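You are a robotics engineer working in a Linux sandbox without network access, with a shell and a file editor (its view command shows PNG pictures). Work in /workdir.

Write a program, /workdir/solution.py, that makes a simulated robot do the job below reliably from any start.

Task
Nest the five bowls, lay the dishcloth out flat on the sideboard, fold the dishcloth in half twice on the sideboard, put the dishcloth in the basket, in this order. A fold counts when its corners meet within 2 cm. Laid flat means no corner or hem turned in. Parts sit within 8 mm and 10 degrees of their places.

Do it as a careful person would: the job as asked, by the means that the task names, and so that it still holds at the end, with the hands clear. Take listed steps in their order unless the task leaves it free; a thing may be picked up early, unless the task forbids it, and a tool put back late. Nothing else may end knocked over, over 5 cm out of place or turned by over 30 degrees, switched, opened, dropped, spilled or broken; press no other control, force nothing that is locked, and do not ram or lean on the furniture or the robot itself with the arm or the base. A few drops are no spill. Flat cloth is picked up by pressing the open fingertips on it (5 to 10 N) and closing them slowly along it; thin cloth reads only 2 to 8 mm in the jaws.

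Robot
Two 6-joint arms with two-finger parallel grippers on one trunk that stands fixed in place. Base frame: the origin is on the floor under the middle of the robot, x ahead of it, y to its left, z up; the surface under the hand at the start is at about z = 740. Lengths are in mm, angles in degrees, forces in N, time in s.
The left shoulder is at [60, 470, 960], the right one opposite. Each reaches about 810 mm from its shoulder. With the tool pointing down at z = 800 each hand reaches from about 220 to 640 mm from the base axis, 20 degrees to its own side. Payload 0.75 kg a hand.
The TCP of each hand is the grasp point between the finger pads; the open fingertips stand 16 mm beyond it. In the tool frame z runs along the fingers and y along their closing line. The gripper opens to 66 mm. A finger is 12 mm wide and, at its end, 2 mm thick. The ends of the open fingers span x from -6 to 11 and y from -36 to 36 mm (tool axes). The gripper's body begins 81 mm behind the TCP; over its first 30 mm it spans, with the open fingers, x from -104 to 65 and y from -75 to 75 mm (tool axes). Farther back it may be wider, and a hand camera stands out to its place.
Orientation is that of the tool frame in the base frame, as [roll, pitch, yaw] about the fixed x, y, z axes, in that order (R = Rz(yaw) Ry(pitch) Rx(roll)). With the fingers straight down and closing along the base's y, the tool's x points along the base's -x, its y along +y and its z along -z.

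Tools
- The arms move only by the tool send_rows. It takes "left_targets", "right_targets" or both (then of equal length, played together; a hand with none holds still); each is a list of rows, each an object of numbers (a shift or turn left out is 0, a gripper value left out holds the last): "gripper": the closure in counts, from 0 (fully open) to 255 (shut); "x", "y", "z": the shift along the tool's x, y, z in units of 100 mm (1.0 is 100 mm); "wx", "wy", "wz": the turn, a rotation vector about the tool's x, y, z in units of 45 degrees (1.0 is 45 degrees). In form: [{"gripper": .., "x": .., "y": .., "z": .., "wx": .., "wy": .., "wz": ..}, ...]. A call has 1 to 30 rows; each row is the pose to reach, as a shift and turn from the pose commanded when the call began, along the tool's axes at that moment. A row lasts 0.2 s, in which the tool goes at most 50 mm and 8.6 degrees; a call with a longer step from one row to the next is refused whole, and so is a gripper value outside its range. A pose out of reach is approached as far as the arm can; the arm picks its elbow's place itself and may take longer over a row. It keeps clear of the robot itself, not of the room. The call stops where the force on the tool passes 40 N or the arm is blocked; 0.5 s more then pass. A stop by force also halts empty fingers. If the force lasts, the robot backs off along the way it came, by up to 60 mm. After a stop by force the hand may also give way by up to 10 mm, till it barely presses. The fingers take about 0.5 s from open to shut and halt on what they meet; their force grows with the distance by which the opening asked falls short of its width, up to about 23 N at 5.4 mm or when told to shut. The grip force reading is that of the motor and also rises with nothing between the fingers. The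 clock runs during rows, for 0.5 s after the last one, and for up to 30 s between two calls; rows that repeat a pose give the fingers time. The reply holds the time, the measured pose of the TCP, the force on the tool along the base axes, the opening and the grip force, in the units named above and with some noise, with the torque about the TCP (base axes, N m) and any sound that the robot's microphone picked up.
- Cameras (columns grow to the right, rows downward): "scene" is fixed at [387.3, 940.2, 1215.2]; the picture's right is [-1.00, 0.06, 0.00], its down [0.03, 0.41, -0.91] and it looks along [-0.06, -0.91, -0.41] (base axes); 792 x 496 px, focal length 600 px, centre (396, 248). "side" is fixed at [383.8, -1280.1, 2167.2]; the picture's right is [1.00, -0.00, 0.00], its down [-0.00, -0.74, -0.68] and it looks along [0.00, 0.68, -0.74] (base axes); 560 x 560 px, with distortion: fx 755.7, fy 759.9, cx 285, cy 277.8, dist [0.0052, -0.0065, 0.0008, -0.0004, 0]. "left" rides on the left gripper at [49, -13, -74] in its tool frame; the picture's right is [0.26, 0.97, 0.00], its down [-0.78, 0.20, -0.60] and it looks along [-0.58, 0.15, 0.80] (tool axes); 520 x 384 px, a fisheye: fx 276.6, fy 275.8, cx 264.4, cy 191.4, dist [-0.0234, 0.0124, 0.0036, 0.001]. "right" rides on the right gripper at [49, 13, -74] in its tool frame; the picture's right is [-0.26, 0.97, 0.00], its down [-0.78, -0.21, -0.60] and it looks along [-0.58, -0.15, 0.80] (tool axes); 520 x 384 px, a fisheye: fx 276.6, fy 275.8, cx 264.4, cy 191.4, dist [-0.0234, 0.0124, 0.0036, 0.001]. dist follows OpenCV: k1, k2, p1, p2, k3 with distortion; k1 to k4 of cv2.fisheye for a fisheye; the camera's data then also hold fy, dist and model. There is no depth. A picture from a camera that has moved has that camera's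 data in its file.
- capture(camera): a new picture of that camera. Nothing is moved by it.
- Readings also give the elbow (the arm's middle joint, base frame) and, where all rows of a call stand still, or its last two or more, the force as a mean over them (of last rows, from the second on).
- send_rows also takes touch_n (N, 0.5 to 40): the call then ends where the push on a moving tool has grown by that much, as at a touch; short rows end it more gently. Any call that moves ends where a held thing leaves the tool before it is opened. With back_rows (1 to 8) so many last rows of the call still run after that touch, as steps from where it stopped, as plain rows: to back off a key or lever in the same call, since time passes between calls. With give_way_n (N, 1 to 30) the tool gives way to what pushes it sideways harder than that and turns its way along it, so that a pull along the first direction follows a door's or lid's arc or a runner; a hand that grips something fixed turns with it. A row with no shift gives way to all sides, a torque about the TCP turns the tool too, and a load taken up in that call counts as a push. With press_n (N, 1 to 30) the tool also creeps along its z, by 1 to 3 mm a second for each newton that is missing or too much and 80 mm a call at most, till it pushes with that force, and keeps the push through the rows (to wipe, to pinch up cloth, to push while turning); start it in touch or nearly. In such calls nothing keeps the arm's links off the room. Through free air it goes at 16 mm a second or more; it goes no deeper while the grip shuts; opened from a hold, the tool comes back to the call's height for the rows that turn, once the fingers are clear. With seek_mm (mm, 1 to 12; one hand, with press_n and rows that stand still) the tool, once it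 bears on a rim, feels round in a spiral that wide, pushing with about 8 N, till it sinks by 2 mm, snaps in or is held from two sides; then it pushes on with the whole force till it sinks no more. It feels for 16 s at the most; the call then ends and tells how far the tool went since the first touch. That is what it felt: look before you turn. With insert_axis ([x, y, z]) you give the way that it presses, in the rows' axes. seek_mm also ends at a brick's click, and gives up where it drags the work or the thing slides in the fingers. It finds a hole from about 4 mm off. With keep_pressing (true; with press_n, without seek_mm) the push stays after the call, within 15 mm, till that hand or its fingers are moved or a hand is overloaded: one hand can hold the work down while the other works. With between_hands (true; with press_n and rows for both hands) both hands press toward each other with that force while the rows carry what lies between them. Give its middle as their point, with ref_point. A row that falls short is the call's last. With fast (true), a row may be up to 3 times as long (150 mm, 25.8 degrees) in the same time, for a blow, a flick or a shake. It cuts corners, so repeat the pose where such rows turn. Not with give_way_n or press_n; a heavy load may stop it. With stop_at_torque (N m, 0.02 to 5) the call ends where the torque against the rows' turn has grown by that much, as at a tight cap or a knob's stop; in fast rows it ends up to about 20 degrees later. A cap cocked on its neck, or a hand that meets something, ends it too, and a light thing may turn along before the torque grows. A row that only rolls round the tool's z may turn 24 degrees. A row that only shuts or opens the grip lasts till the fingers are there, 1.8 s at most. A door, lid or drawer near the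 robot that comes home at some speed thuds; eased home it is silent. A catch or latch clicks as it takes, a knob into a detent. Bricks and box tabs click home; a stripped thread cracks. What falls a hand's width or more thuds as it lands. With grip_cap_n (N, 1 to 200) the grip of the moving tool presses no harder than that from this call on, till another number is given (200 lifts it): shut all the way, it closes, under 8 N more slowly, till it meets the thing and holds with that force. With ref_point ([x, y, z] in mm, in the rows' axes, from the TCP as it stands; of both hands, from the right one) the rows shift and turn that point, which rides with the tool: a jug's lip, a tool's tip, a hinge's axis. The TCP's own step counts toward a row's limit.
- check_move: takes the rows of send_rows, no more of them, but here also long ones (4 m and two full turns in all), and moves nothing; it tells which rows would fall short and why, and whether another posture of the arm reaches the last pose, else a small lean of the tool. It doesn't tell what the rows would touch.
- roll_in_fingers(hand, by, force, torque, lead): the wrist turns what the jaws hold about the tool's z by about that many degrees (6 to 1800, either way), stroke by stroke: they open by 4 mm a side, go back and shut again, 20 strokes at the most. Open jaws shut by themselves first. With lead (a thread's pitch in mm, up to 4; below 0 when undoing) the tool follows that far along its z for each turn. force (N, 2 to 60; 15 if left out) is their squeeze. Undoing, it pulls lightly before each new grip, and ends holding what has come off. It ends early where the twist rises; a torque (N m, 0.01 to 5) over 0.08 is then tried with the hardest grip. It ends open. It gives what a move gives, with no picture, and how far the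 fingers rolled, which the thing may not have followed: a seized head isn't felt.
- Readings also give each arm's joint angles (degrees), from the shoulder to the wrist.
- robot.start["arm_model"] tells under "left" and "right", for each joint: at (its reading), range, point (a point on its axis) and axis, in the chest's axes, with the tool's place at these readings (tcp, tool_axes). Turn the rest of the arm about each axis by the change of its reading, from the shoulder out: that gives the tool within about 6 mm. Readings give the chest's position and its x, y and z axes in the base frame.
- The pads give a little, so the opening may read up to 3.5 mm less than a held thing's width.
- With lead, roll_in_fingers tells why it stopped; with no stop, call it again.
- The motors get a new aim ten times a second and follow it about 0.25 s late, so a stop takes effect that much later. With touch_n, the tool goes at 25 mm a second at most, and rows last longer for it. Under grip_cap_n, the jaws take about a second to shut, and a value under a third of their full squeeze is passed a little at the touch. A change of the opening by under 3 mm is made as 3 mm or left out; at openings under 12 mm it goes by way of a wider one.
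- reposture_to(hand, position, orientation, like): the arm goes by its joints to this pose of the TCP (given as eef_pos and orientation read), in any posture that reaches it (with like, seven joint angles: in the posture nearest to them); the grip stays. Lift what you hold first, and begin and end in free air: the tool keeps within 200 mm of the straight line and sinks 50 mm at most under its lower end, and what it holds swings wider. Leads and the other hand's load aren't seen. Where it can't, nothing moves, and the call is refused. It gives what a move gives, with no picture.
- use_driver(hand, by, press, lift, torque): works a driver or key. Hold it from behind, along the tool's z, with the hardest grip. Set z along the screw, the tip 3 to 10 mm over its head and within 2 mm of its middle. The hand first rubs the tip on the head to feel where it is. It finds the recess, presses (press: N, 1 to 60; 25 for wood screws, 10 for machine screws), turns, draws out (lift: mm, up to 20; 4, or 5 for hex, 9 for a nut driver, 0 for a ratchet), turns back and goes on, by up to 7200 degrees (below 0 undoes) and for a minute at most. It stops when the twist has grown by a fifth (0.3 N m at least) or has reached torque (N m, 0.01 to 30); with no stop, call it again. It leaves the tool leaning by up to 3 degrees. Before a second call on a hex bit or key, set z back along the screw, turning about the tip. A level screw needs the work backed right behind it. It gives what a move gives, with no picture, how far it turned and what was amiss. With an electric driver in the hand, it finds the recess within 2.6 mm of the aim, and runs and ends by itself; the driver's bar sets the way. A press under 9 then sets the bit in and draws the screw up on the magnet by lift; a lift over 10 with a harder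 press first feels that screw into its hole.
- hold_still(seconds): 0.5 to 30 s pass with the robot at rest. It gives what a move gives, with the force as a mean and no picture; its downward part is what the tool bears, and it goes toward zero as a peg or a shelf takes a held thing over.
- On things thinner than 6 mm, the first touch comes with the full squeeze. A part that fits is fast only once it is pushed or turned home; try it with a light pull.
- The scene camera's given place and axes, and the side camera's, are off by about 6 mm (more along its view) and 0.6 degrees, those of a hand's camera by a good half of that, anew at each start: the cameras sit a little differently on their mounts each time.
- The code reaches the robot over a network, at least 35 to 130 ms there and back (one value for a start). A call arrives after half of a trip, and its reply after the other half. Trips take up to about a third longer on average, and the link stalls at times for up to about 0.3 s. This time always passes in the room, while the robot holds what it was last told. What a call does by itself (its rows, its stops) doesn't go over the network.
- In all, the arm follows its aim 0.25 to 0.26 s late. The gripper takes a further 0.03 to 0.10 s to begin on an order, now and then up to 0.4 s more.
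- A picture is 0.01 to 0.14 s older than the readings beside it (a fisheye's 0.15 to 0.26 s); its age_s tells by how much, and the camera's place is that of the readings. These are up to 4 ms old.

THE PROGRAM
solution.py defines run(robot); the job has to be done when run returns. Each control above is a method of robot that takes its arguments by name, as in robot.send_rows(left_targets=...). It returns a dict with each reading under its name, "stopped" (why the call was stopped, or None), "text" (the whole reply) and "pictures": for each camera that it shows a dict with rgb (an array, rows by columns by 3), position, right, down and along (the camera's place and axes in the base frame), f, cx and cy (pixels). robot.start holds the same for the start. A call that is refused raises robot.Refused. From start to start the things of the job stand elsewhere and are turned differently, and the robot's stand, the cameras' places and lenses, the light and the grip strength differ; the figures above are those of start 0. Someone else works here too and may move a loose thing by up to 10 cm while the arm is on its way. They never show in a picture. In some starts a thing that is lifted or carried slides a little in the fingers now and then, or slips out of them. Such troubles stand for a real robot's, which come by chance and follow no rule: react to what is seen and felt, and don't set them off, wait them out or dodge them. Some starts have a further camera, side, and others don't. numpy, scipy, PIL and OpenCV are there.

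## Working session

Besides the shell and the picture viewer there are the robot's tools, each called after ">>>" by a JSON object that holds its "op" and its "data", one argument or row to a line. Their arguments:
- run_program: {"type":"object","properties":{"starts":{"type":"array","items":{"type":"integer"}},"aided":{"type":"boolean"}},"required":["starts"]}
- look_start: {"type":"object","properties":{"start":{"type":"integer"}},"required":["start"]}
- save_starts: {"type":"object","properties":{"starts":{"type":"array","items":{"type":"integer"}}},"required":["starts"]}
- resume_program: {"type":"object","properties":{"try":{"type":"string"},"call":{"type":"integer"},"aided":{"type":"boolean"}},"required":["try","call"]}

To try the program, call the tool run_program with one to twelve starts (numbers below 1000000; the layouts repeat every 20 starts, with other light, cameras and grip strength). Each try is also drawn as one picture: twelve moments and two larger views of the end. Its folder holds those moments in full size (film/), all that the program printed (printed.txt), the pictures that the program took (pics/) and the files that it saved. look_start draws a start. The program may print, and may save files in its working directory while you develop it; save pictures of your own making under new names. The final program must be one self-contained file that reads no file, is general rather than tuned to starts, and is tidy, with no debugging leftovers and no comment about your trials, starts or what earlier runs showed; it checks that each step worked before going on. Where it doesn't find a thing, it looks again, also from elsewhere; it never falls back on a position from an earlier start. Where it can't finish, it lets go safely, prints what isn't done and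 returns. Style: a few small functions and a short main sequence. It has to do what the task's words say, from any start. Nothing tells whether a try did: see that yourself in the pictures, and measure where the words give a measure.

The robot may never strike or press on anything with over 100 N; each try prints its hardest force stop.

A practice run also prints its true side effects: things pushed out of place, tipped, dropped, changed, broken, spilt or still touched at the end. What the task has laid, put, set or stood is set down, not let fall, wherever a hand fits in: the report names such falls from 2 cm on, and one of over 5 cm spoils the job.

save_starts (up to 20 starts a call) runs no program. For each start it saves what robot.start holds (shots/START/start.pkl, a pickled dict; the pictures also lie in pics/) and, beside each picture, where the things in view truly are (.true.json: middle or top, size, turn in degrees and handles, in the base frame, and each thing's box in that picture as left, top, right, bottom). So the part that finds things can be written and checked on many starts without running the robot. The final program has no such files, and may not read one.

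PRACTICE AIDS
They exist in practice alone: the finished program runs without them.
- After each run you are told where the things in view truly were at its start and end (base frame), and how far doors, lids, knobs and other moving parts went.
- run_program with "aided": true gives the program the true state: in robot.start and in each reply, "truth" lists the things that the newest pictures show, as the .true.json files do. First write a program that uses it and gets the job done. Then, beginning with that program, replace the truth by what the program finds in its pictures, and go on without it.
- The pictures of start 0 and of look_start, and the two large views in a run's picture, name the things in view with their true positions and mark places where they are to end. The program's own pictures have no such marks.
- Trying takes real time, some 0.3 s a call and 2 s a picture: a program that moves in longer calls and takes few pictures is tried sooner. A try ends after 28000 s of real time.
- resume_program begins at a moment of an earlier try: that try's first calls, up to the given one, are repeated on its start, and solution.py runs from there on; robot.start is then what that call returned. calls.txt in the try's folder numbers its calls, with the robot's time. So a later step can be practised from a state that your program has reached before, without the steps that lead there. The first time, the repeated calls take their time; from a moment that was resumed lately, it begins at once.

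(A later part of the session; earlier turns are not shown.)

```bash
cd /workdir && cat src/2_view.py && cat src/3_bowls.py
```

```text
# ---------------------------------------------------------------- pictures

FINGER_CORNER = np.array([9.0, 33.0, 15.0])   # an open finger's corner nearest to the camera
FINGER_HULL = np.array([[10, -1, 16], [-2, -1, 16], [10, 3, 16], [23, 18, -40], [30, 22, -50],
                        [30, -1, -50], [-17, -1, -55], [-12, 0, -80], [10, 30, -75]], float)


class View:
    """A hand camera's picture, with the arm's state when it was taken."""

    def __init__(self, picture, arm):
        self.arm, self.joints, self.width = arm, arm.joints, arm.width
        self.rgb = cv2.GaussianBlur(picture["rgb"].astype(np.float32), (0, 0), 0.7)
        hue, self.saturation, self.value = cv2.split(cv2.cvtColor(self.rgb, cv2.COLOR_RGB2HSV))
        self.hue = np.where(hue > 300, hue - 360, hue)
        self.focal = np.array([picture["f"], picture["fy"]])
        self.centre = np.array([picture["cx"], picture["cy"]])
        self.bend = np.r_[np.array(picture["dist"])[::-1], 1.0]
        self.place()

    def place(self):
        """Work out the camera's pose from the arm's present calibration."""
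        tcp, axes, _ = self.arm.chain(self.joints + self.arm.offset)
        self.tool = tcp, axes
        self.eye, self.axes = tcp + axes @ self.arm.mount[0], axes @ self.arm.mount[1]

    def pixels(self, points):
        local = (points - self.eye) @ self.axes
        angle = np.arctan2(np.linalg.norm(local[..., :2], axis=-1), local[..., 2])[..., None]
        return unit(local[..., :2]) * angle * np.polyval(self.bend, angle ** 2) * self.focal + self.centre

    def sights(self, pixels):
        """Directions of the pixels in the camera's own axes."""
        plane = (pixels - self.centre) / self.focal
        angle = bent = np.linalg.norm(plane, axis=-1, keepdims=True)
        for _ in range(4):
            angle = bent / np.polyval(self.bend, angle ** 2)
        return np.concatenate([unit(plane) * np.sin(angle), np.cos(angle)], axis=-1)

    def on_level(self, pixels, height=0.0):
        rays = self.sights(pixels) @ self.axes.T
        return self.eye + rays * (TOP + height - self.eye[2]) / np.minimum(rays[..., 2:], -1e-3)

    def tool_pixels(self, points):
        return self.pixels(self.tool[0] + points @ self.tool[1].T)

    def hidden(self):
        """Mask of the picture's border and of what the fingers cover."""
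        mask = np.ones(self.value.shape, np.uint8)
        mask[2:-2, 2:-2] = self.value[2:-2, 2:-2] < 12
        share = np.linspace(0, 1, 12)[:, None, None, None]
        for side in (-1, 1):
            hull = (FINGER_HULL + [0, self.width / 2, 0]) * [1, side, 1]
            lines = (hull[:, None] * share + hull * (1 - share)).reshape(-1, 3)
            cv2.fillConvexPoly(mask, cv2.convexHull(self.tool_pixels(lines).astype(np.int32)), 1)
        return grow(mask, 3)

    def coloured(self, low, high, least, most=1.0):
        """Mask of a range of hue and saturation."""
        return ((self.hue >= low) & (self.hue <= high) & (self.saturation >= least)
                & (self.saturation <= most) & (self.value > 20))

    def outline(self, contour, barred):
        """Sub-pixel sights along a contour, off the barred mask, weighted by the edge's sharpness."""
        along = np.roll(contour, -4, 0) - np.roll(contour, 4, 0)
        keep = ~barred[contour[:, 1], contour[:, 0]] & (np.arange(len(contour)) % 3 == 0)
        points, across = contour[keep], unit(along[keep, ::-1] * [-1.0, 1.0])
        if len(points) < 8:
            return np.zeros((0, 3)), np.zeros(0)
        steps = np.arange(-3, 3.1, 0.25)
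        profile = sample(self.rgb, points[:, None] + across[:, None] * steps[:, None])
        slope = np.linalg.norm(profile[:, 4:] - profile[:, :-4], axis=2)
        peak = np.maximum(slope - 0.85 * slope.max(1, keepdims=True), 0) + 1e-9
        shift = peak @ steps[2:-2] / peak.sum(1)
        return self.sights(points + across * shift[:, None]), np.clip(slope.max(1) / 15, 0.1, 1)


def sample(image, pixels):
    pixels = pixels.astype(np.float32)
    return cv2.remap(image, pixels[..., 0], pixels[..., 1], cv2.INTER_LINEAR)


def disc(radius):
    return cv2.getStructuringElement(cv2.MORPH_ELLIPSE, (2 * radius + 1,) * 2)


def grow(mask, radius):
    return cv2.dilate(mask.astype(np.uint8), disc(radius)) > 0


def shrink(mask, radius):
    return cv2.erode(mask.astype(np.uint8), disc(radius)) > 0


def contours(mask, least_area):
    """Outer contours of a mask, the largest first."""
    found, _ = cv2.findContours(mask.astype(np.uint8), cv2.RETR_EXTERNAL, cv2.CHAIN_APPROX_NONE)
    found = sorted(found, key=cv2.contourArea, reverse=True)
    return [contour[:, 0] for contour in found if cv2.contourArea(contour) >= least_area]


# ---------------------------------------------------------------- seeing the bowls

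class Bowl:
    """A bowl of the set: a cone's frustum of known size and colour, and where its foot is."""

    def __init__(self, name, rim, height, foot, colour):
        self.name, self.rim, self.height, self.colour = name, rim, height, colour
        self.flare = (rim - foot) / height
        self.place = None

    def blob(self, view, within):
        """Contour of the largest patch of its colour near its place (anywhere, if that is unknown)."""
        mask = shrink(grow(view.coloured(*self.colour), 1), 1)
        best, best_size = None, 0.0
        for contour in contours(mask, 120):
            middle = view.on_level(contour.mean(0), 0.7 * self.height)
            if self.place is not None and np.linalg.norm((middle - self.place)[:2]) > within:
                continue
            filled = cv2.fillPoly(np.zeros(mask.shape, np.uint8), [contour], 1)
            size = (cv2.distanceTransform(filled, cv2.DIST_L2, 3).max()
                    * np.linalg.norm(middle - view.eye) / view.focal[0])
            if best_size < size < 1.6 * self.rim and size > (0.25 if within < 99 else 0.62) * self.rim:
                best, best_size = contour, size
        return best

    def barred(self, view, bowls):
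        """Mask of where the fingers or a bowl that stands elsewhere may cut its outline."""
        mask = view.hidden()
        for other in bowls:
            if other is not self and np.linalg.norm((other.place - self.place)[:2]) > 25:
                mask |= grow(shrink(view.coloured(*other.colour), 2), 4)
        return mask

    def sightings(self, view, bowls, within):
        """Sights along its outline, and their weights."""
        contour = self.blob(view, within)
        if contour is None:
            return np.zeros((0, 3)), np.zeros(0)
        return view.outline(contour, self.barred(view, bowls))

    def misses(self, view, sights, foot, axes=np.eye(3)):
        """By how many pixels the sights pass outside its silhouette, with its foot there."""
        eye, rays = (view.eye - foot) @ axes, sights @ view.axes.T @ axes
        drift = rays[:, :2] / np.minimum(rays[:, 2:], -0.02)
        start, pace = eye[:2] - drift * eye[2], np.linalg.norm(drift, axis=1) + 1e-9
        along = (start * drift).sum(1) / pace
        aside = np.sqrt(np.maximum((start ** 2).sum(1) - along ** 2, 0))
        ratio = np.minimum(self.flare / pace, 0.9999)
        height = np.clip((aside * ratio / np.sqrt(1 - ratio ** 2) - along) / pace, 0, self.height)
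        point = start + drift * height[:, None]
        gap = np.linalg.norm(point, axis=1) - self.rim + self.flare * (self.height - height)
        distance = np.hypot(np.linalg.norm(point - eye[:2], axis=1), eye[2] - height)
        return gap / np.hypot(1, (unit(point) * drift).sum(1)) / distance * view.focal[0]


def bowl_set():
    """The five bowls, the largest first."""
    return [Bowl("blue", 55.7, 50.3, 46.2, (196, 240, 0.30)),
            Bowl("green", 47.7, 46.4, 37.8, (76, 160, 0.30)),
            Bowl("yellow", 40.2, 42.5, 30.8, (34, 64, 0.68)),
            Bowl("orange", 32.2, 38.6, 22.9, (14, 31, 0.72)),
            Bowl("red", 24.4, 34.8, 14.8, (-14, 12, 0.63))]


# ---------------------------------------------------------------- calibration

SURVEY = {  # fingertip place, yaw, lean and its heading: varied enough to tell the joints apart
    "right": [((380, -280, 960), 0, 0, 0), ((430, -90, 950), 90, 40, 90), ((380, 30, 975), 60, 25, 80),
              ((335, 20, 970), 20, 38, 80), ((370, 70, 895), 45, 35, 70), ((420, 90, 870), 90, 35, 70),
              ((370, -60, 885), 90, 0, 0), ((430, -30, 850), 0, 20, 0)],
    "left": [((365, 120, 900), -30, 22, -70), ((435, 150, 900), 60, 25, 90), ((405, 170, 925), 20, 22, 90),
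             ((470, 260, 935), 0, -15, 0), ((435, 325, 875), -70, 20, -90), ((385, 255, 865), 0, 20, 0),
             ((400, 200, 865), -90, 0, 0), ((370, 250, 980), 0, 0, 0)]}
WOOD = (16, 44, 0.27, 0.68)


def finger_corners(views):
    """Pixels of the two open fingers' corners: the dark shapes that stay put in all the views."""
    steady = np.percentile([view.value for view in views], 75, axis=0).astype(np.float32)
    corners = []
    for side in (-1, 1):
        corner = FINGER_CORNER * [1, side, 1]
        expected, beyond = views[0].tool_pixels(np.array([corner, corner + [1.2, -0.6 * side, 0.6]]))
        left, top = expected.astype(int) - 40
        window = cv2.resize(steady[top:top + 100, left:left + 80], None, fx=4, fy=4)
        split, _ = cv2.threshold(window.astype(np.uint8), 0, 1, cv2.THRESH_OTSU)
        split = (np.median(window[window <= split]) + np.percentile(window[window > split], 15)) / 2
        contour = contours(window < split, 0)[0]
        ahead = contour @ unit(beyond - expected)
        corners.append((contour[ahead > ahead.max() - 2].mean(0) - 1.5) / 4 + (left, top))
    return np.array(corners)


def board_sightings(view, bowls):
    """Sights along the outline of the bare wood."""
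    barred = view.hidden()
    for bowl in bowls:
        barred |= grow(shrink(view.coloured(*bowl.colour), 1), 6)
    found = [view.outline(contour, barred)[0] for contour in contours(shrink(grow(
        view.coloured(*WOOD), 1), 1), 1500)]
    sights = np.vstack(found + [np.zeros((0, 3))])
    rays = sights @ view.axes.T
    points = view.eye + rays * (TOP - view.eye[2]) / np.minimum(rays[:, 2:], -1e-3)
    near = (np.linalg.norm(points - view.eye, axis=1) < 550) & (abs(points[:, 1]) < 420)
    return sights[near], points[near, 0]


def commonest(values, low, high):
    marks = np.arange(low, high)
    return float(marks[np.argmax([(abs(values - mark) < 3).sum() for mark in marks])])


def adjust(body, bowls, views, nominal, corners, state, within, scales):
    """Fit joint offsets, camera mounts, the bowls' places and the top's edges to all the views."""
    def apply(x):
        for arm, part in zip(body.arms, (x[:12], x[12:24])):
            arm.offset = part[:6]
            arm.mount = (nominal[arm][0] + part[6:9], nominal[arm][1] @ turn(part[9:]))
        for bowl, xy in zip(bowls, x[24:34].reshape(5, 2)):
            bowl.place = at(xy)
        body.front, body.wall = x[34:]
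        for view in views:
            view.place()

    def residuals(x):
        apply(x)
        parts = []
        for arm in body.arms:
            view = next(view for view in views if view.arm is arm)
            miss = view.tool_pixels(FINGER_CORNER * [[1, -1, 1], [1, 1, 1]]) - corners[arm]
            parts += [miss.ravel() / 2] * 60
        parts += [bowl.misses(view, sights, bowl.place) * weight for view, bowl, sights, weight in rims]
        for view, edge, sights in edges:
            normal = unit(np.cross([0, 1, 0], at((x[34 + edge], 0)) - view.eye))
            parts.append(0.6 * view.focal[0] * sights @ view.axes.T @ normal)
        return np.concatenate(parts)

    apply(state)
    rims = [(view, bowl, *bowl.sightings(view, bowls, within)) for view in views for bowl in bowls]
    wood = [(view, *board_sightings(view, bowls)) for view in views]
    depths = np.concatenate([xs for _, _, xs in wood])
    state = np.r_[state[:34], commonest(depths, 200, 320), commonest(depths, 580, 700)]
    edges = [(view, edge, sights[abs(xs - state[34 + edge]) < within / 4])
             for view, sights, xs in wood for edge in (0, 1) if within < 60]
    spread = np.r_[np.tile([3, 2, 2, 6, 3, 5, 5, 5, 5, 0.35, 0.35, 0.35], 2), np.full(12, 40.0)]
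    state = fit(residuals, np.r_[np.zeros(24), state[24:]], spread, scales, state)
    apply(state)
    return state


def calibrate(body, bowls, views):
    nominal = {arm: arm.mount for arm in body.arms}
    corners = {arm: finger_corners([view for view in views if view.arm is arm]) for arm in body.arms}
    places = []
    for bowl in bowls:
        blobs = [(view, bowl.blob(view, np.inf)) for view in views]
        seen = [view.on_level(blob.mean(0), 0.7 * bowl.height) for view, blob in blobs if blob is not None]
        if len(seen) < 2:
            raise Unfinished(f"the {bowl.name} bowl was not found")
        places += list(np.median(seen, axis=0)[:2])
    state = np.r_[np.zeros(24), places, 0, 0]
    for within, scales in ((90, np.geomspace(30, 3, 8)), (50, (3, 2, 1.5, 1)), (30, [0.7] * 6)):
        state = adjust(body, bowls, views, nominal, corners, state, within, scales)


def survey(body):
    """Pictures of the sideboard from both hands in varied postures."""
    views = []
    for arm in (body.right, body.left):
        for place, *angles in SURVEY[arm.name]:
            body.go({arm: [(np.array(place, float), pointing(*angles))]}, rest=2, width=OPEN)
            arm.sag = arm.sag + 0.3 * (arm.aim - arm.joints)
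            views.append(body.look(arm))
        if arm is body.right:
            body.go({arm: [body.park_pose(arm)]})
    return views


# ---------------------------------------------------------------- nesting the bowls

BITE = 11.0                                   # how far the fingertips go down a bowl's wall
CARRY = 62.0                                  # height of a carried bowl's foot: over all the rims
NARROWING = np.geomspace(12, 0.8, 10)


def find_bowl(view, bowl, bowls, within=130):
    """Update the bowl's place from a view; False if it does not show there, standing upright."""
    sights, weights = bowl.sightings(view, bowls, within)
    if len(sights) < 18:
        return False
    height = bowl.place[2] - TOP
    middle = view.on_level(bowl.blob(view, within).mean(0), height + 0.7 * bowl.height)
    best, best_count = None, 0
    for start in (bowl.place, middle):
        xy = fit(lambda xy: bowl.misses(view, sights, at(xy, height)) * weights,
                 start[:2], (60, 60), NARROWING)
        count = (abs(bowl.misses(view, sights, at(xy, height))) < 2.5).sum()
        if count > best_count:
            best, best_count = xy, count
    span = bowl.rim / np.linalg.norm(middle - view.eye) * view.focal[0]
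    if best_count < max(0.45 * len(sights), 0.4 * span):
        return False
    bowl.place = at(best, height)
    return True


def overlook(body, arm, point, distance=230):
    """A view of a point from as nearly straight above as the arm allows."""
    sight = np.array([-0.33, 0.08 * arm.side, 0.94])
    bearing = np.degrees(np.arctan2(*(point - arm.points[0])[1::-1]))
    for lean, heading in ((-16, 0), (-8, 0), (0, 0), (10, bearing), (20, bearing), (30, bearing)):
        axes = pointing(0, lean, heading)
        pose = point - axes @ (distance * sight + arm.mount[0] - TIP), axes
        if arm.ease(pose) > 8 and body.room(pose) > 15:
            break
    travel(body, arm, pose, rest=2, width=OPEN)
    return body.look(arm)


def travel(body, arm, pose, clearance=75.0, **how):
    """Go to a pose by a way on which the fingertips keep a height over the sideboard."""
    ends = [(at(p, max(p[2] - TOP, clearance)), axes) for p, axes in (arm.goal, pose)]
    route = [end for end, own in zip(ends, (arm.goal, pose)) if end[0][2] > own[0][2] + 1]
    body.go({arm: route + [pose]}, **how)


def search_bowl(body, arm, bowl, bowls):
    """Look for a bowl from over its last place, then from over other parts of the sideboard."""
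    for point in (bowl.place, at((400, 330)), at((520, 300)), at((480, 150)), at((360, 150))):
        view = overlook(body, arm, point + 25 * UP, 270)
        for other in bowls:
            if other is not bowl and other.place[2] == TOP:
                find_bowl(view, other, bowls)
        if find_bowl(view, bowl, bowls, 250):
            return
    raise Unfinished(f"the {bowl.name} bowl was not found standing upright")


def rim_grip(bowl, foot, bearing, flip, lean):
    """Pose of the fingers astride the bowl's wall, on the side that the bearing names."""
    out = level(bearing)
    down, across = -unit(UP + bowl.flare * out), flip * unit(out - bowl.flare * UP)
    axes = np.column_stack([np.cross(across, down), across, down]) @ turn([0, lean, 0])
    return foot + UP * (bowl.height - BITE) + out * (bowl.rim - 1.3 - bowl.flare * BITE), axes


def plan_grip(body, arm, bowl, host, standing):
    """Choose (bearing, flip, lean) to take a bowl and the bearing at which to set it in its host."""
    def cost(foot, bearing, flip, lean):
        pose = rim_grip(bowl, foot, bearing, flip, lean)
        facing = np.degrees(np.arccos(np.clip(-unit(pose[1][:2, 0])[0], -1, 1)))
        if body.room(pose) < 8 or facing > 125:
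            return np.inf
        ease = min(arm.ease(pose), arm.ease(shifted(pose, CARRY * UP)))
        return (np.inf if ease < 0 else max(0, 25 - ease) + max(0, 30 - body.room(pose))
                + 0.2 * abs(lean) + 0.02 * facing)

    def crowding(bearing):
        finger = bowl.place + level(bearing) * (bowl.rim + 12)
        gap = min(np.linalg.norm((other.place - finger)[:2]) - other.rim for other in standing)
        return 3 * max(0, 22 - gap)

    plans = []
    for flip in (-1, 1):
        for lean in (0, -12, 12, -24, 24):
            picks = {b: cost(bowl.place, b, flip, lean) + crowding(b) for b in range(0, 360, 15)}
            puts = {b: cost(host.place, b, flip, lean) for b in range(0, 360, 15)}
            for pick in picks:
                for put in puts:
                    swing = abs((put - pick + 180) % 360 - 180)
                    if swing <= 90:
                        plans.append((picks[pick] + puts[put] + 0.05 * swing, pick, flip, lean, put))
    if not np.isfinite(min(plans)[0]):
        raise Unfinished(f"the {bowl.name} bowl is out of reach")
    return min(plans)[1:]


def held_pose(view, bowl, bowls, grip):
    """Foot and axes of a held bowl as seen from the fingertips, or None if it is not in them."""
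    tip, axes = view.tool[0] + view.tool[1] @ TIP, view.tool[1]
    gripped = rim_grip(bowl, np.zeros(3), *grip)

    def hanging(x):
        spin = turn(x[3:]) @ gripped[1].T
        return x[:3] - spin @ gripped[0], spin

    def misses(x):
        foot, spin = hanging(x)
        return bowl.misses(view, sights, tip + axes @ foot, axes @ spin)

    contour = contours(shrink(grow(view.coloured(*bowl.colour), 1), 1), 1500)
    if not contour:
        return None
    sights, weights = view.outline(np.vstack(contour[:2]), bowl.barred(view, bowls))
    if len(sights) < 15:
        return None
    x = fit(lambda x: misses(x) * weights, np.zeros(6), (1, 0.4, 2, 1.5, 6, 1.5), 2 * NARROWING)
    trace("held", bowl.name, x.round(1), len(sights), (abs(misses(x)) < 3).mean().round(2))
    if (abs(misses(x)) < 3).mean() < 0.35 or x[2] > BITE + 4:
        return None
    return hanging(x)


def pick_bowl(body, arm, bowl, bowls, host):
    """Take a bowl by its rim and lift it; the grip and the bearing planned for setting it down."""
    standing = [other for other in bowls if other is not bowl]
    for _ in range(5):
        planned = bowl.place
        *grip, put = plan_grip(body, arm, bowl, host, standing)
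        lift = UP * (68 + BITE - bowl.height)
        travel(body, arm, shifted(rim_grip(bowl, planned, *grip), lift), width=OPEN, tolerance=2.5, rest=2)
        if not find_bowl(body.look(arm), bowl, bowls):
            search_bowl(body, arm, bowl, bowls)
        elif np.linalg.norm(bowl.place - planned) < 12:
            break
    else:
        raise Unfinished(f"the {bowl.name} bowl could not be lined up")
    trace("pick", bowl.name, bowl.place.round(1), (bowl.place - planned).round(1), grip, put)
    pose = rim_grip(bowl, bowl.place, *grip)
    body.fingers([arm], 22)
    body.go({arm: [shifted(pose, 22 * unit(UP + bowl.flare * level(grip[0]))), pose]}, speed=70, tolerance=1.2)
    trace("at", (arm.pose[0] - pose[0]).round(1), arm.force)
    body.fingers([arm], 0, rows=4)
    body.go({arm: [shifted(pose, CARRY * UP)]}, speed=90, rest=2)
    return grip, put


def nest_one(body, arm, bowl, bowls, host):
    """Carry a bowl over its host and lower it in; False if it left the fingers on the way."""
    grip, put = pick_bowl(body, arm, bowl, bowls, host)
    base = bowls[0]
    seat = base.height - bowl.height
    if held_pose(body.look(arm), bowl, bowls, grip) is None:
        return False
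    body.go({arm: [rim_grip(bowl, at(host.place, CARRY), put, *grip[1:])]}, speed=130, tolerance=2, rest=2)
    view = body.look(arm)
    held = held_pose(view, bowl, bowls, grip)
    if held is None:
        return False
    before = base.place
    if find_bowl(view, base, bowls):
        trace("base", (base.place - before).round(1))
        base.place = before
    tilt = np.cross(arm.goal[1] @ held[1][:, 2], UP)
    axes = turn(unit(tilt) * np.degrees(np.arcsin(np.linalg.norm(tilt)))) @ arm.goal[1]

    def pose(height):
        return at((host.place + base.place) / 2, height) - axes @ held[0], axes

    body.go({arm: [pose(CARRY), pose(seat + 22)]}, speed=80, tolerance=1.2)
    body.go({arm: [pose(seat + 5)]}, speed=40)
    trace("put", (arm.pose[0] - arm.goal[0]).round(1), arm.force, arm.width)
    body.go({arm: [shifted(arm.goal, -2 * level(put))]}, width=8, rest=3)
    body.go({arm: [shifted(arm.goal, 25 * unit(UP + bowl.flare * level(put)))]}, speed=60, rest=0)
    bowl.place = at(host.place, seat)
    return True


def nest_bowls(body, bowls):
    arm = body.left
    for host, bowl in zip(bowls, bowls[1:]):
        for _ in range(4):
            if nest_one(body, arm, bowl, bowls, host):
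                view = overlook(body, arm, at(host.place, 50), 190)
                for each in bowls[:bowls.index(bowl) + 1]:
                    trace("nested", each.name, find_bowl(view, each, bowls), each.place.round(1))
                break
            body.fingers([arm], OPEN)
            search_bowl(body, arm, bowl, bowls)
        else:
            raise Unfinished(f"the {bowl.name} bowl could not be nested")



def slide_nest(body, bowls, y):
    """Push the nest along the sideboard to y, cradled between the open fingertips."""
    arm, base = body.left, bowls[0]

    def cradle(foot_y, height):
        return at((base.place[0], foot_y - 44), height), pointing(90, 24, 90)

    travel(body, arm, cradle(base.place[1] - 22, 75), width=OPEN)
    body.go({arm: [cradle(base.place[1] - 16, 18)]}, speed=70, tolerance=2)
    body.look(arm)
    body.go({arm: [cradle(y, 18)]}, speed=40, rest=2)
    trace(arm.force, (arm.pose[0] - arm.goal[0]).round(1))
    body.look(arm)
    body.go({arm: [cradle(y - 20, 22), cradle(y - 25, 80)]}, speed=70)
    for bowl in bowls:
        bowl.place = np.array([base.place[0], y, bowl.place[2]])
```

```bash
cd /workdir && cat dev/hook.py dev/xr.py dev/m19.py dev/m18.py dev/m1.py dev/build.sh; sed -n 1,75p dev/xp.py
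```

```text
# ---- development hook
import pickle, os, sys, traceback, time
_LOG=[]; _T=[0.0]; _B=[0]; _TR=open('trace.txt','w') if os.path.exists('solution.py') and os.path.exists('printed.txt') else sys.stdout
np.set_printoptions(linewidth=200,suppress=True)
def trace(*a): print('%.0f #%d'%(_T[0],len(_LOG)+_B[0]),*a,file=_TR,flush=True)
class Tap:
    def __init__(s,robot): s.robot=robot; s.start=robot.start; s.Refused=robot.Refused; s.truth=None
    def __getattr__(s,n):
        def f(**k):
            r=getattr(s.robot,n)(**k)
            _T[0]=r.get('t',_T[0]); s.truth=r.get('truth',s.truth)
            _LOG.append((n,{a:b for a,b in k.items() if 'targets' not in a},{a:b for a,b in r.items() if a!='pictures'}))
            if r.get('stopped') or n!='capture':
                extra=[l for l in r['text'].split('\n') if not l.startswith(('t:','left_','right_','chest')) and 'joints allow' not in l and not l.startswith('stops so far')]
                if extra: trace('!!',n,' | '.join(extra)[:300])
            return r
        return f
_VIEWS=[]
_look=Body.look
def _look2(self,arm):
    v=_look(self,arm); _VIEWS.append((len(_LOG),arm.name,v.joints,v.width,v.eye,v.axes,v.tool)); return v
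Body.look=_look2
def checkpoint(body,name,*things):
    rb=body.robot; body.robot=None
    st=dict(call=len(_LOG)+_B[0],arms=[dict(a.__dict__) for a in body.arms],front=body.front,wall=body.wall,things=[[dict(t.__dict__) for t in x] if isinstance(x,list) and hasattr(x[0],'__dict__') else x for x in things])
    body.robot=rb; pickle.dump(st,open(name+'.pkl','wb')); trace('checkpoint',name)
def restore(robot,path):
    st=pickle.load(open(path,'rb')); body=Body.__new__(Body); body.robot=robot
    body.arms=tuple(Arm.__new__(Arm) for _ in range(2)); body.left,body.right=body.arms
    for a,d in zip(body.arms,st['arms']): a.__dict__.update(d)
    body.front,body.wall=st['front'],st['wall']; _B[0]=st['call']
    bowls=bowl_set()
    for b,d in zip(bowls,st['things'][0]): b.place=d['place']
    return body,bowls,st['things'][1:]
def run(robot):
    try: main(Tap(robot))
    except Exception:
        trace(traceback.format_exc()[-900:]); print(traceback.format_exc()[-300:])
    pickle.dump((_LOG,_VIEWS),open('log.pkl','wb')); pickle.dump(_CMD,open('cmd.pkl','wb'))
def cloth_truth(body,cam='left'):
    rb=body.robot
    for t in rb.truth or []:
        if t['name']=='dishcloth': return t
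def tc(body,label=''):
    t=cloth_truth(body)
    trace('CLOTH',label,None if t is None else (np.array(t['own_corners']).astype(int).tolist(),t['top_z'],t['lies_open']))
    return None if t is None else np.array(t['own_corners'])
def st(body,l='',arms=None):
    trace(l,*[(a.name[0],a.pose[0].round(1).tolist(),(a.pose[0]-a.goal[0]).round(1).tolist(),a.force.tolist(),a.width) for a in (arms or body.arms)])
_CMD=[]
_send=Body.send
def _send2(self,commands,grip=None,**o):
    r=_send(self,commands,grip,**o)
    rep=_LOG[-1][2]
    for a in commands: _CMD.append((len(_LOG)+_B[0],a.name,a.command,a.aim,a.joints,a.force,np.array(rep[a.name+'_moment']),a.chain(a.joints)[2]))
    return r
Body.send=_send2
def roll_of(axes): return np.degrees(np.arcsin(axes[2,1]))
def own(body,a=None):
    if a is not None: body.look(a)
    return np.array(cloth_truth(body)['own_corners'])
def draw_pose(body,a,p):
    b=bearing(p-a.points[0])
    for lean in (0,10,20,30,35):
        P=p+UP*5.5*np.sin(np.radians(lean)),pointing(b,lean,b)
        if a.ease(P)>14: break
    return P
def draws(body,jobs,force=6):
    """jobs {arm:(tip,out,to)}"""
    P={};Q={}
    for a,(tip,out,to) in jobs.items():
        p=at(tip,2)-level(out)*24; q=p+at(to)-at(tip)
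        far=max((p,q),key=lambda v:np.linalg.norm(v-a.points[0])); F=draw_pose(body,a,far)
        P[a]=(at(p,F[0][2]-TOP),F[1]); Q[a]=(at(q,F[0][2]-TOP),F[1])
        travel(body,a,shifted(P[a],45*UP),clearance=55,width=12)
    body.go({a:[shifted(P[a],14*UP)] for a in P},speed=80,tolerance=1.5)
    body.go({a:[shifted(P[a],2*UP)] for a in P},speed=40,rest=0); body.go({a:[P[a]] for a in P},press=force)
    body.go({a:[Q[a]] for a in P},press=force,speed=40,rest=2)
    body.go({a:[shifted(Q[a],70*UP)] for a in P},speed=70); body.fingers(list(P),OPEN); [body.look(a) for a in P]; return tc(body,'drawn')
def flat5(body,Y=0,X=280):
    L,R=arms=body.arms
    travel(body,R,(at((400,-200),150),pointing(0))); travel(body,L,(at((400,200),150),pointing(0)))
    G=np.array([(X,Y+180),(X,Y-180),(X+280,Y-180),(X+280,Y+180)]); O=[135,-135,-45,45]; A=[L,R,R,L]
    T=own(body,R)
    for i in (2,3,0,1): T=draws(body,{A[i]:(T[i],O[i],G[i])})
    xview(body,(420,0),430); T=own(body)
    for pair in ((2,0),(3,1)): T=draws(body,{A[i]:(T[i],O[i],G[i]+level(O[i])[:2]*3) for i in pair})
    xview(body,(420,0),430)
def stand_both(body,P,force=10):
    arms=list(P)
    body.go({a:[shifted(P[a],12*UP)] for a in arms},speed=80,tolerance=1.2)
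    body.go({a:[shifted(P[a],4*UP)] for a in arms},speed=40,rest=0)
    goal={a:shifted(P[a],2.5*UP) for a in arms}
    for k in range(4):
        body.go({a:[goal[a]] for a in arms},press=force,rest=1)
        e={a:roll_of(a.pose[1])-roll_of(P[a][1]) for a in arms}
        if max(map(abs,e.values()))<0.3: break
        for a in arms:
            if abs(e[a])>=0.3: goal[a]=goal[a][0],turn(-e[a]*unit(np.cross(goal[a][1][:,1],UP)))@goal[a][1]
    trace('stand',k,[((a.pose[0]-P[a][0]).round(1).tolist(),a.force.tolist(),round(e[a],2)) for a in arms])
def shut_both(body,arms,step=7):
    for k in range(4):
        ws=list(np.arange(max(a.width for a in arms)-step,12,-step))+[0]
        if body.send({a:[a.command]*len(ws) for a in arms},ws): break
    st(body,'shut',arms)
def fold1e(body,Y=0,X=290):
    L,R=arms=body.arms
    T=own(body,R); P={}
    for a,i,j in ((R,1,2),(L,0,3)):
        b=bearing(T[j]-T[i]); yaw=b-90*a.side
        P[a]=at(T[i]+(T[j]-T[i])*6/14,2.8)+level(yaw)*19,pointing(yaw,8,yaw)
        travel(body,a,shifted(P[a],40*UP),clearance=60,width=41)
    stand_both(body,P); shut_both(body,arms); tc(body,'shut'); looks(body)
    w=np.linalg.norm(P[L][0]-P[R][0])/2; D={a:np.zeros(3) for a in arms}
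    def both(x,h,lean=5): return {a:(at((x,Y+a.side*w),h)+D[a],pointing(-90*a.side,lean,-90*a.side)) for a in arms}
    body.go(route(both(400,110),both(380,165),both(X-15,165)),speed=90,rest=6); T=tc(body,'hang'); scene(body)
    body.go(route(both(X-12,140),both(X+12,122),both(X+38,112)),speed=60,rest=2); T=tc(body,'base'); looks(body); scene(body)
    for a,i,j in ((R,1,2),(L,0,3)): D[a]=(T[j]-T[i])*[1,1,0]-[14,0,0]
    trace('D',list(D.values()))
    body.go(route(both(X+38,110),both(X+40,96),both(X+62,72)),speed=50,rest=2); T=tc(body,'touched'); looks(body)
    body.go(route(both(X+100,32),both(X+112,16)),speed=50,rest=2); T=tc(body,'low'); looks(body)
    for k in range(3):
        E={a:(T[j]-T[i])*[1,1,0] for a,i,j in ((R,1,2),(L,0,3))}
        if max(e[0] for e in E.values())<3: break
        for a in arms: D[a]=D[a]+[max(E[a][0],0),E[a][1]*.5,0]
        body.go(route(both(X+112,14)),speed=40,rest=2); T=tc(body,'pulled')
    st(body); looks(body); scene(body)
    body.fingers(arms,22)
    body.go({a:[shifted(a.goal,55*UP)] for a in arms},speed=60,rest=2); body.fingers(arms,OPEN); looks(body)
    return tc(body,'released')
def main(robot):
    body,BOWLS,_=restore(robot,'/workdir/runs/036_start18/flat.pkl')
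    fold1e(body)
    xview(body,(380,0),400); trace(cloth_truth(body)['corners'])
    checkpoint(body,'fold1',BOWLS)
def main(robot):
    body,BOWLS,_=restore(robot,'/workdir/runs/011_start18/slid.pkl')
    flat5(body)
    checkpoint(body,'flat',BOWLS)
def main(robot):
    body=Body(robot); bowls=bowl_set()
    for arm in body.arms: body.begin(arm)
    calibrate(body,bowls,survey(body))
    trace([a.offset.round(1) for a in body.arms],round(body.front,1),round(body.wall,1))
    checkpoint(body,'cal',bowls)
    nest_bowls(body,bowls)
    checkpoint(body,'nested',bowls)
    slide_nest(body,bowls,320)
    view=overlook(body,body.left,at(bowls[0].place,50),190)
    for b in bowls: trace('slid',b.name,find_bowl(view,b,bowls),b.place.round(1))
    checkpoint(body,'slid',bowls)
#!/bin/sh
cd /workdir; cat src/[1-8]_*.py dev/hook.py dev/xp.py dev/xq.py dev/xr.py dev/$1 > solution.py; python3 -m py_compile solution.py; date
def hold(point,yaw,lean,roll=0):
    return point+UP*6.5*abs(np.sin(np.radians(lean))),pointing(yaw,lean,yaw)@turn([roll,0,0])
def route(*ws): return {a:[w[a] for w in ws] for a in ws[0]}
def bearing(v): return np.degrees(np.arctan2(v[1],v[0]))
def xtouch(body,P,force=7,top=3.0):
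    arms=list(P); depth={a:top for a in arms}
    for k in range(8):
        body.go({a:[shifted(P[a],depth[a]*UP)] for a in arms},speed=30,rest=2)
        soft=[a for a in arms if a.force[2]<force]
        if not soft: break
        for a in soft: depth[a]-=3
    st(body,'touch',arms); return {a:a.pose[0][2]-P[a][0][2] for a in arms}
def xclose(body,arms,width):
    ws=list(np.arange(width-9,13,-8.5))+[0] if width>31 else [width*.7,width*.45,0]; body.send({a:[a.command]*len(ws) for a in arms},ws)
def xpinch(body,P,width=30,look=False,top=3.0):
    arms=list(P)
    for a in arms: travel(body,a,shifted(P[a],70*UP),width=width)
    body.go({a:[shifted(P[a],20*UP)] for a in arms},speed=80,tolerance=1.2)
    dz=xtouch(body,P,8,top)
    if look: [body.look(a) for a in arms]
    xclose(body,arms,width); st(body,'shut',arms)
    if look: [body.look(a) for a in arms]
    tc(body,'shut')
    return dz
def xview(body,c=(400,-20),d=400):
    L,R=body.arms
    travel(body,L,body.park_pose(L))
    overlook(body,R,at(c),d); return tc(body,'view')
def xflat(body):
    L,R=arms=body.arms
    body.look(L); T=tc(body)
    if T is None: T=xview(body)
    C={L:at(T[3]),R:at(T[2])}
    P={a:hold(C[a]-level(45*a.side)*12,-45*a.side,22) for a in arms}
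    xpinch(body,P)
    Y=5
    def both(x,h,w=161,yaw=-45,lean=20): return {a:hold(at((x,Y+a.side*w),h),yaw*a.side,lean) for a in arms}
    body.go({a:[shifted(P[a],40*UP)] for a in arms},speed=60)
    body.go(route(both(450,290,150),both(300,280)),speed=110,rest=6); tc(body,'hang')
    body.go(route(both(305,255),both(415,140),both(520,28),both(545,12)),speed=80); st(body,'laid'); tc(body,'laid')
    body.fingers(arms,22)
    body.go(route(both(545,40)),speed=60); T=tc(body,'released'); body.fingers(arms,0)
    P=both(549,0,165,lean=15)
    body.go({a:[shifted(P[a],20*UP)] for a in arms},speed=60); xtouch(body,P,6)
    body.go({a:[shifted(P[a],60*UP)] for a in arms},speed=60); tc(body,'pressed')
    xview(body,(420,0),430)




def looks(body): return [body.look(a) for a in body.arms]
def scene(body): body.robot.capture(camera='scene')
def true_grips(body,B,length):
    L,R=body.arms; b={L:B[0],R:B[1]}; ey=unit(B[0]-B[1]); out={}
    for a in body.arms:
        d=a.pose[0]-b[a]; u=-a.side*(d@ey); out[a]=np.array([u,length-np.linalg.norm(d-(d@ey)*ey)])
    trace('GRIPS',[g.round(1) for g in out.values()]); return out
def xhover(body,P,width=34):
    arms=list(P)
    for a in arms: travel(body,a,shifted(P[a],70*UP),width=width)
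    body.go({a:[shifted(P[a],22*UP)] for a in arms},speed=80,tolerance=1.2)
    body.go({a:[P[a]] for a in arms},speed=40,tolerance=1.0); st(body,'hover'); looks(body)
    xclose(body,arms,width); st(body,'shut',arms); tc(body,'shut')
def zlay1(body,bottom,Y=80):
    L,R=arms=body.arms
    G={a:np.array([22.,20.]) for a in arms}; F=[Y,0]
    def both(x,h,slope=90,slack=2,yaw=-45,lean=22):
        n=np.array([np.cos(np.radians(slope)),0,-np.sin(np.radians(slope))]); spin=turn(F[1]*UP)
        return {a:hold(at((460,F[0]),h)+spin@(np.array([x-460,a.side*(180-G[a][0]-slack),0])+(G[a][1]-20)*n),F[1]+yaw*a.side,lean) for a in arms}
    body.go({a:[shifted(a.goal,50*UP)] for a in arms},speed=60,rest=2); looks(body)
    x0=(L.goal[0][0]+R.goal[0][0])/2
    body.go(route(both(max(x0,320),280,slack=8,yaw=-70),both(500,280,slack=8,lean=30)),speed=110,rest=8); G.update(true_grips(body,tc(body,'hang')[bottom],280)); looks(body)
    body.go(route(both(500,280,lean=30),both(495,252,lean=30),both(430,225,75),both(290,135,60),both(315,125,90)),speed=70); T=tc(body,'apex')[bottom]; looks(body)
    m=(T[0]+T[1])/2; F[1]=bearing(T[0]-T[1])-90; F[0]=m[1]-(m[0]-460)*np.tan(np.radians(F[1])); x=m[0]-23
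    body.go(route(both(x-75,108,120),both(x-35,75,145),both(x-10,40,165),both(x,18,180)),speed=60); st(body,'laid'); tc(body,'laid')
```

```bash
cd /workdir && sed -n 75,170p dev/xp.py; sed -n 1,110p dev/xq.py; ls runs/037_start18 runs/037_start18/pics
```

```text
    body.go(route(both(x-75,108,120),both(x-35,75,145),both(x-10,40,165),both(x,18,180)),speed=60); st(body,'laid'); tc(body,'laid')
    body.fingers(arms,22)
    body.go(route(both(x,60,180)),speed=60); body.fingers(arms,OPEN); T=tc(body,'released'); looks(body); scene(body)
    return T
def xpinch1(body,a,P,width,film=False,force=8):
    travel(body,a,shifted(P,70*UP),width=width)
    body.go({a:[shifted(P,20*UP)]},speed=80,tolerance=1.2)
    xtouch(body,{a:P},force); trace('M',(np.array(_LOG[-1][2][a.name+'_moment'])@a.pose[1]).round(2))
    if film:
        body.look(a)
        for w in (width*.75,width*.52,width*.3,0):
            body.send({a:[a.command]},[w]); body.look(a)
    else: xclose(body,[a],width)
    st(body,'shut',[a]); tc(body,'shut')
def xpress(body,a,xy,yaw,lean=10,heading=None,width=0,force=6,slide=None,label='pressed',h0=35,stay=False):
    P=(at(xy,6.5*np.sin(np.radians(lean))),pointing(yaw,lean,yaw if heading is None else heading))
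    travel(body,a,shifted(P,h0*UP),clearance=h0,width=width,tolerance=1.5)
    xtouch(body,{a:P},force)
    if slide is not None: body.go({a:[shifted(a.goal,np.array([*slide,0.]))]},speed=30,rest=2); st(body,'slid',[a])
    tc(body,'down')
    if not stay: body.go({a:[shifted(a.goal,45*UP)]},speed=60,rest=2)
    return tc(body,label)
def fold1(body,Y=90,w=160):
    L,R=arms=body.arms
    travel(body,R,(at((400,-200),150),pointing(0))); travel(body,L,(at((400,200),150),pointing(0)))
    for a,i in ((R,2),(L,3)):
        body.look(a); T=tc(body); P=hold(at(T[i])-level(45*a.side)*14,-45*a.side,22)
        xpinch1(body,a,P,34)
        body.go({a:[shifted(P,20*UP),shifted(P,np.array([-10,-30*a.side,25]))]},speed=50)
    F=[Y,0]
    def both(x,h,w=w,yaw=-45,lean=22):
        spin=turn(F[1]*UP)
        return {a:hold(at((460,F[0]),h)+spin@np.array([x-460,a.side*w,0]),F[1]+yaw*a.side,lean) for a in arms}
    body.go({a:[shifted(a.goal,50*UP)] for a in arms},speed=60,rest=2)
    body.go(route(both(500,280,w-6,lean=30)),speed=110,rest=8); true_grips(body,tc(body,'hang')[[0,1]],280); looks(body)
    body.go(route(both(500,280,lean=30),both(495,252,lean=30),both(430,225),both(290,135),both(315,125)),speed=70); T=tc(body,'apex')[[0,1]]; looks(body)
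    m=(T[0]+T[1])/2; F[1]=bearing(T[0]-T[1])-90; F[0]=m[1]-(m[0]-460)*np.tan(np.radians(F[1])); x=m[0]-15
    body.go(route(both(x-80,108),both(x-40,75),both(x-12,40),both(x,14)),speed=60,tolerance=1.5); st(body,'laid'); tc(body,'laid'); looks(body)
    body.fingers(arms,26)
    body.go(route(both(x,60)),speed=60); body.fingers(arms,OPEN); T=tc(body,'released'); looks(body)
    return T
def fold2_carry(body,Y=0,x0=345):
    L,R=arms=body.arms
    c0=(L.goal[0]+R.goal[0])/2; a0=bearing(R.goal[0]-L.goal[0]); w=np.linalg.norm((R.goal[0]-L.goal[0])[:2])/2
    yl,yr=[np.degrees(np.arctan2(-a.goal[1][0,1],a.goal[1][1,1])) for a in arms]; trace('w',w,a0,yl,yr)
    def turned(f,h):
        c=c0[:2]+f*(np.array([x0,Y])-c0[:2]); ang=a0+f*(-90-a0); d=w*level(ang)[:2]
        return {L:(at(c-d,h),pointing(-45+ang,30,-45-30*f)),R:(at(c+d,h),pointing(YR+ang,30,110-35*f))}
    body.go(route(turned(0,60),turned(0.1,200),turned(0.4,330),turned(0.7,370),turned(1,370)),speed=90,rest=8); T=tc(body,'hang'); st(body,'hang'); scene(body)
    F=[Y,0]
    def both(x,h,lean=30):
        spin=turn(F[1]*UP)
        return {a:(at((x0,F[0]),h)+spin@np.array([x-x0,a.side*w,0]),pointing(F[1]+(-135 if a is L else YR-90),lean,-75*a.side)) for a in arms}
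    body.go(route(both(x0,330),both(x0+75,290)),speed=70); tc(body,'touch'); scene(body)
    body.go(route(both(x0+220,175),both(x0+200,165)),speed=70); T=tc(body,'apex'); looks(body); scene(body); st(body)
    goal=(T[0]+T[3])/2+STACK; off=goal-both(x0,0)[R][0]; off[2]=0; trace('off',off.round(1))
    way=[both(x0+115,140),both(x0+55,98),both(x0+18,50,27),both(x0,16,25)]
    body.go(route(*[{a:shifted(p[a],off) for a in arms} for p in way[:3]]),speed=60); T=tc(body,'low'); scene(body)
    goal=(T[0]+T[3])/2+STACK; off=goal-both(x0,0)[R][0]; off[2]=0; trace('off',off.round(1))
    body.go({a:[shifted(way[3][a],off)] for a in arms},speed=40,tolerance=1.5); tc(body,'laid'); st(body,'laid'); looks(body)
    body.fingers(arms,26)
    body.go({a:[shifted(a.goal,np.array([0,a.side*10,70]))] for a in arms},speed=60); T=tc(body,'released'); scene(body)
    xview(body,(430,0),300)
def roll_of(axes): return np.degrees(np.arcsin(axes[2,1]))
def bear(body,a,P,force=12,width=None):
    travel(body,a,shifted(P,50*UP),clearance=50,width=width)
    body.go({a:[shifted(P,14*UP)]},speed=80,tolerance=1.2)
    body.go({a:[shifted(P,3*UP)]},speed=40,rest=0)
    goal=shifted(P,2*UP); body.go({a:[goal]},press=force/2,rest=0); 
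    for k in range(4):
        body.go({a:[goal]},press=force,rest=1)
        e=roll_of(a.pose[1])-roll_of(P[1]); M=np.array(_LOG[-1][2][a.name+'_moment'])@a.pose[1]
        trace('bear',a.name[0],(a.pose[0]-P[0]).round(1),a.force,'roll',e.round(2),'M',M.round(2))
        if abs(e)<0.3: break
        goal=goal[0],turn(-e*unit(np.cross(goal[1][:,1],UP)))@goal[1]
def squeeze(body,a):
    ws=list(np.arange(a.width-7,12,-7))+[0]; body.send({a:[a.command]*len(ws)},ws); st(body,'shut',[a])
def mid1(body,Y=0,W=40):
    L,R=arms=body.arms
    travel(body,R,(at((400,-200),150),pointing(0))); travel(body,L,(at((400,200),150),pointing(0)))
    for a,i,j in ((R,1,2),(L,0,3)):
        body.look(a); T=tc(body); m=(T[i]+T[j])/2; b=bearing(T[j]-T[i])
        P=hold(at(m)-13*level(b+90*a.side),b-90*a.side,12)
        bear(body,a,P,12,W); body.look(a); squeeze(body,a); T=tc(body,'shut'); trace('dist',[np.linalg.norm(T[k]-a.pose[0]).round() for k in (i,j)]); looks(body)
        body.go({a:[shifted(P,8*UP)]},speed=50)
    w=np.linalg.norm((L.goal[0]-R.goal[0])[:2])/2; x0=(L.goal[0][0]+R.goal[0][0])/2; trace('w',w)
    def both(x,h,pitch=0):
        return {a:(at((x,Y+a.side*w),h),turn([0,-pitch,0])@pointing(-90*a.side,20,-90*a.side)) for a in arms}
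    body.go(route(both(x0,90),both(x0-30,150),both(310,150)),speed=80,rest=5); tc(body,'hang'); scene(body)
    body.go(route(both(320,135),both(360,100),both(425,35,-15),both(460,16,-30)),speed=70); tc(body,'laid'); st(body); scene(body)
    body.fingers(arms,26)
    body.go({a:[shifted(a.goal,np.array([15,0,50]))] for a in arms},speed=60); T=tc(body,'released'); trace(cloth_truth(body)['corners'])
def stand(body,a,P,force=7):
    body.go({a:[shifted(P,12*UP)]},speed=80,tolerance=1.2)
    body.go({a:[shifted(P,3*UP)]},speed=40,rest=0)
    goal=shifted(P,1*UP)
    for k in range(4):
        body.go({a:[goal]},press=force,rest=1)
        e=roll_of(a.pose[1])-roll_of(P[1]); M=np.array(_LOG[-1][2][a.name+'_moment'])@a.pose[1]
        if abs(e)<0.3: break
        goal=goal[0],turn(-e*unit(np.cross(goal[1][:,1],UP)))@goal[1]
    trace('stand',a.name[0],k,(a.pose[0]-P[0]).round(1),a.force,'roll',e.round(2),'M',M.round(2))
    a.command=a.joints+0.4*(a.command-a.joints)
def shut(body,a,step=7):
    for k in range(4):
        ws=list(np.arange(a.width-step,12,-step))+[0]
        if body.send({a:[a.command]*len(ws)},ws): break
    st(body,'shut',[a])
def beak(body,a,tip,out,lean=15,depth=21,width=OPEN,flip=False,film=False):
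    P=at(tip)-level(out)*depth+UP*5.5*abs(np.sin(np.radians(lean))),pointing(out+180*flip,lean,out)
    travel(body,a,shifted(P,50*UP),clearance=50,width=width)
    stand(body,a,P)
    if film: body.look(a)
    shut(body,a)
    if film: body.look(a)
    return P
def rel(body,T,idx):
    trace('REL',[((T[i]-a.pose[0])).round().tolist() for a,i in zip(body.arms,idx)])
def draw(body,a,tip,out,to,force=6):
    p=at(tip,2)-level(out)*24; b=bearing(p-a.points[0])
    for lean in (0,10,20,30,35):
        P=p+UP*5.5*np.sin(np.radians(lean)),pointing(b,lean,b)
        if a.ease(P)>14: break
    travel(body,a,shifted(P,45*UP),clearance=50,width=12)
    body.go({a:[shifted(P,14*UP)]},speed=80,tolerance=1.5)
    body.go({a:[shifted(P,2*UP)]},speed=40,rest=0); body.go({a:[P]},press=force); st(body,'draw',[a]); tc(body,'pressed')
    Q=shifted(P,at(to)-at(tip)); body.go({a:[Q]},press=force,speed=40,rest=2); st(body,'drawn',[a])
    body.go({a:[shifted(Q,60*UP)]},speed=60); body.fingers([a],OPEN); body.look(a); return tc(body,'drawn')
def flat2(body,Y=10):
    L,R=arms=body.arms
    travel(body,R,(at((400,-200),150),pointing(0))); travel(body,L,(at((400,200),150),pointing(0)))
    for a,i in ((R,2),(L,3)):
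        body.look(a); T=tc(body); draw(body,a,T[i],45*a.side,(500,140*a.side))
    checkpoint(body,'drawn',BOWLS)
    for a,i in ((R,2),(L,3)):
        T=tc(body); P=beak(body,a,T[i],45*a.side,15,23,66,flip=True,film=True); tc(body,'shut')
        body.go({a:[shifted(P,30*UP)]},speed=50)
    def both(x,h,w=157,yaw=-130,lean=20): return {a:(at((x,Y+a.side*w),h),pointing(yaw*a.side,lean,0)) for a in arms}
    body.go(route(both(430,270,135),both(275,262,lean=5)),speed=110,rest=6); T=tc(body,'hang'); rel(body,T,(3,2)); looks(body)
    body.go(route(both(272,235,lean=5),both(400,130,lean=10),both(505,30),both(540,12)),speed=80); st(body,'laid'); T=tc(body,'laid'); rel(body,T,(3,2)); looks(body)
    body.fingers(arms,44,3)
    body.go(route(both(535,60)),speed=60,width=44); T=tc(body,'released'); body.fingers(arms,OPEN); looks(body)
    for a,i,j in ((R,2,3),(L,3,2)):
        T=tc(body); tip=T[i].copy(); draw(body,a,tip,45*a.side,(552,Y+182*a.side))
    return T
def fold1b(body,Y=70,w=160):
    L,R=arms=body.arms
    for a,i in ((R,2),(L,3)):
        T=tc(body); P=beak(body,a,T[i],45*a.side,12,23,66,flip=True,film=True); tc(body,'shut')
        body.go({a:[shifted(P,20*UP),shifted(P,np.array([-8,-12*a.side,25]))]},speed=50)
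    F=[Y,0]; W={a:w for a in arms}
    def both(x,h,lean=20,yaw=-130):
        spin=turn(F[1]*UP)
        return {a:(at((460,F[0]),h)+spin@np.array([x-460,a.side*W[a],0]),pointing(F[1]+yaw*a.side,lean,0)) for a in arms}
    body.go(route(both(500,265,25)),speed=110,rest=8); T=tc(body,'hang'); rel(body,T,(3,2)); looks(body)
    body.go(route(both(495,238,25),both(430,212),both(295,128,10),both(320,120,15)),speed=70); T=tc(body,'apex'); looks(body); scene(body)
    def aims(T): return {a:at(T[j],8)-(T[i]-a.pose[0])*[1,1,0] for a,i,j in ((L,3,0),(R,2,1))}
    def back(A,d,h): return {a:(A[a]+np.array([-d,0,h]),pointing(-130*a.side,20,0)) for a in arms}
    A=aims(T); body.go(route(back(A,80,95),back(A,42,62),back(A,15,30)),speed=60,tolerance=1.5); T=tc(body,'low'); looks(body)
    A=aims(T); body.go(route(back(A,0,2)),speed=40,tolerance=1.5); st(body,'laid'); T=tc(body,'laid'); rel(body,T,(3,2)); looks(body)
    body.fingers(arms,30,3)
    body.go(route(back(A,0,60)),speed=60); body.fingers(arms,OPEN); T=tc(body,'released'); looks(body)
    return T
def tent(body,a,tip,along,u=40,v=19,width=41,lean=8,force=8,film=False):
    """tip: corner; along: heading of the side hem toward the tip"""
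    yaw=along-90*a.side
    P=at(tip,2)-level(along)*u+level(yaw)*v+UP*5.5*abs(np.sin(np.radians(lean))),pointing(yaw,lean,yaw)
    travel(body,a,shifted(P,50*UP),clearance=50,width=width)
    stand2(body,a,P,force)
    if film: body.look(a)
    shut(body,a)
    if film: body.look(a)
    if a.width<0.8: raise Unfinished('missed')
    return P
def stand2(body,a,P,force):
    body.go({a:[shifted(P,12*UP)]},speed=80,tolerance=1.2)
    body.go({a:[shifted(P,4*UP)]},speed=40,rest=0)
    goal=shifted(P,2.5*UP)
    for k in range(4):
        body.go({a:[goal]},press=force,rest=1)
        e=roll_of(a.pose[1])-roll_of(P[1]); M=np.array(_LOG[-1][2][a.name+'_moment'])@a.pose[1]
        if abs(e)<0.3: break
        goal=goal[0],turn(-e*unit(np.cross(goal[1][:,1],UP)))@goal[1]
    trace('stand',a.name[0],k,(a.pose[0]-P[0]).round(1),a.force,'roll',e.round(2),'M',M.round(2))
def untent(body,P,width=43,force=6,film=False):
    arms=list(P)
    body.go({a:[shifted(P[a],2.5*UP)] for a in arms},press=force,speed=30); st(body,'down'); tc(body,'down')
    if film: looks(body)
    for k in range(3):
        ws=list(np.arange(max(max(a.width for a in arms)+4,12),width,6))+[width,width]
        if body.send({a:[a.command]*len(ws) for a in arms},ws): break
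    st(body,'opened'); tc(body,'opened')
    if film: looks(body)
    body.go({a:[shifted(P[a],60*UP)] for a in arms},speed=60,rest=2); body.fingers(arms,OPEN); looks(body)
    return tc(body,'released')
def flat3(body,Y=10):
    L,R=arms=body.arms
    for a,i in ((R,2),(L,3)):
        body.look(a); T=tc(body); P=tent(body,a,T[i],6 if a is L else 0,lean=12,film=True); tc(body,'shut')
        body.go({a:[shifted(P,30*UP)]},speed=50)
    def both(x,h,w=160,lean=8): return {a:(at((x,Y+a.side*w),h),pointing(-90*a.side,lean,-90*a.side)) for a in arms}
    body.go(route(both(430,260,140),both(280,250)),speed=110,rest=6); T=tc(body,'hang'); rel(body,T,(3,2)); looks(body); scene(body)
runs/037_start18:
calls.txt
cmd.pkl
film
film.png
fold1.pkl
log.pkl
pics
printed.txt
solution.py
trace.txt

runs/037_start18/pics:
235_right.json
235_right.png
236_right.json
236_right.png
247_left.json
247_left.png
248_right.json
248_right.png
251_scene.json
251_scene.png
253_left.json
253_left.png
254_right.json
254_right.png
255_scene.json
255_scene.png
257_left.json
257_left.png
258_right.json
258_right.png
260_left.json
260_left.png
261_right.json
261_right.png
265_left.json
265_left.png
266_right.json
266_right.png
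267_scene.json
267_scene.png
271_left.json
271_left.png
272_right.json
272_right.png
275_right.json
275_right.png
```

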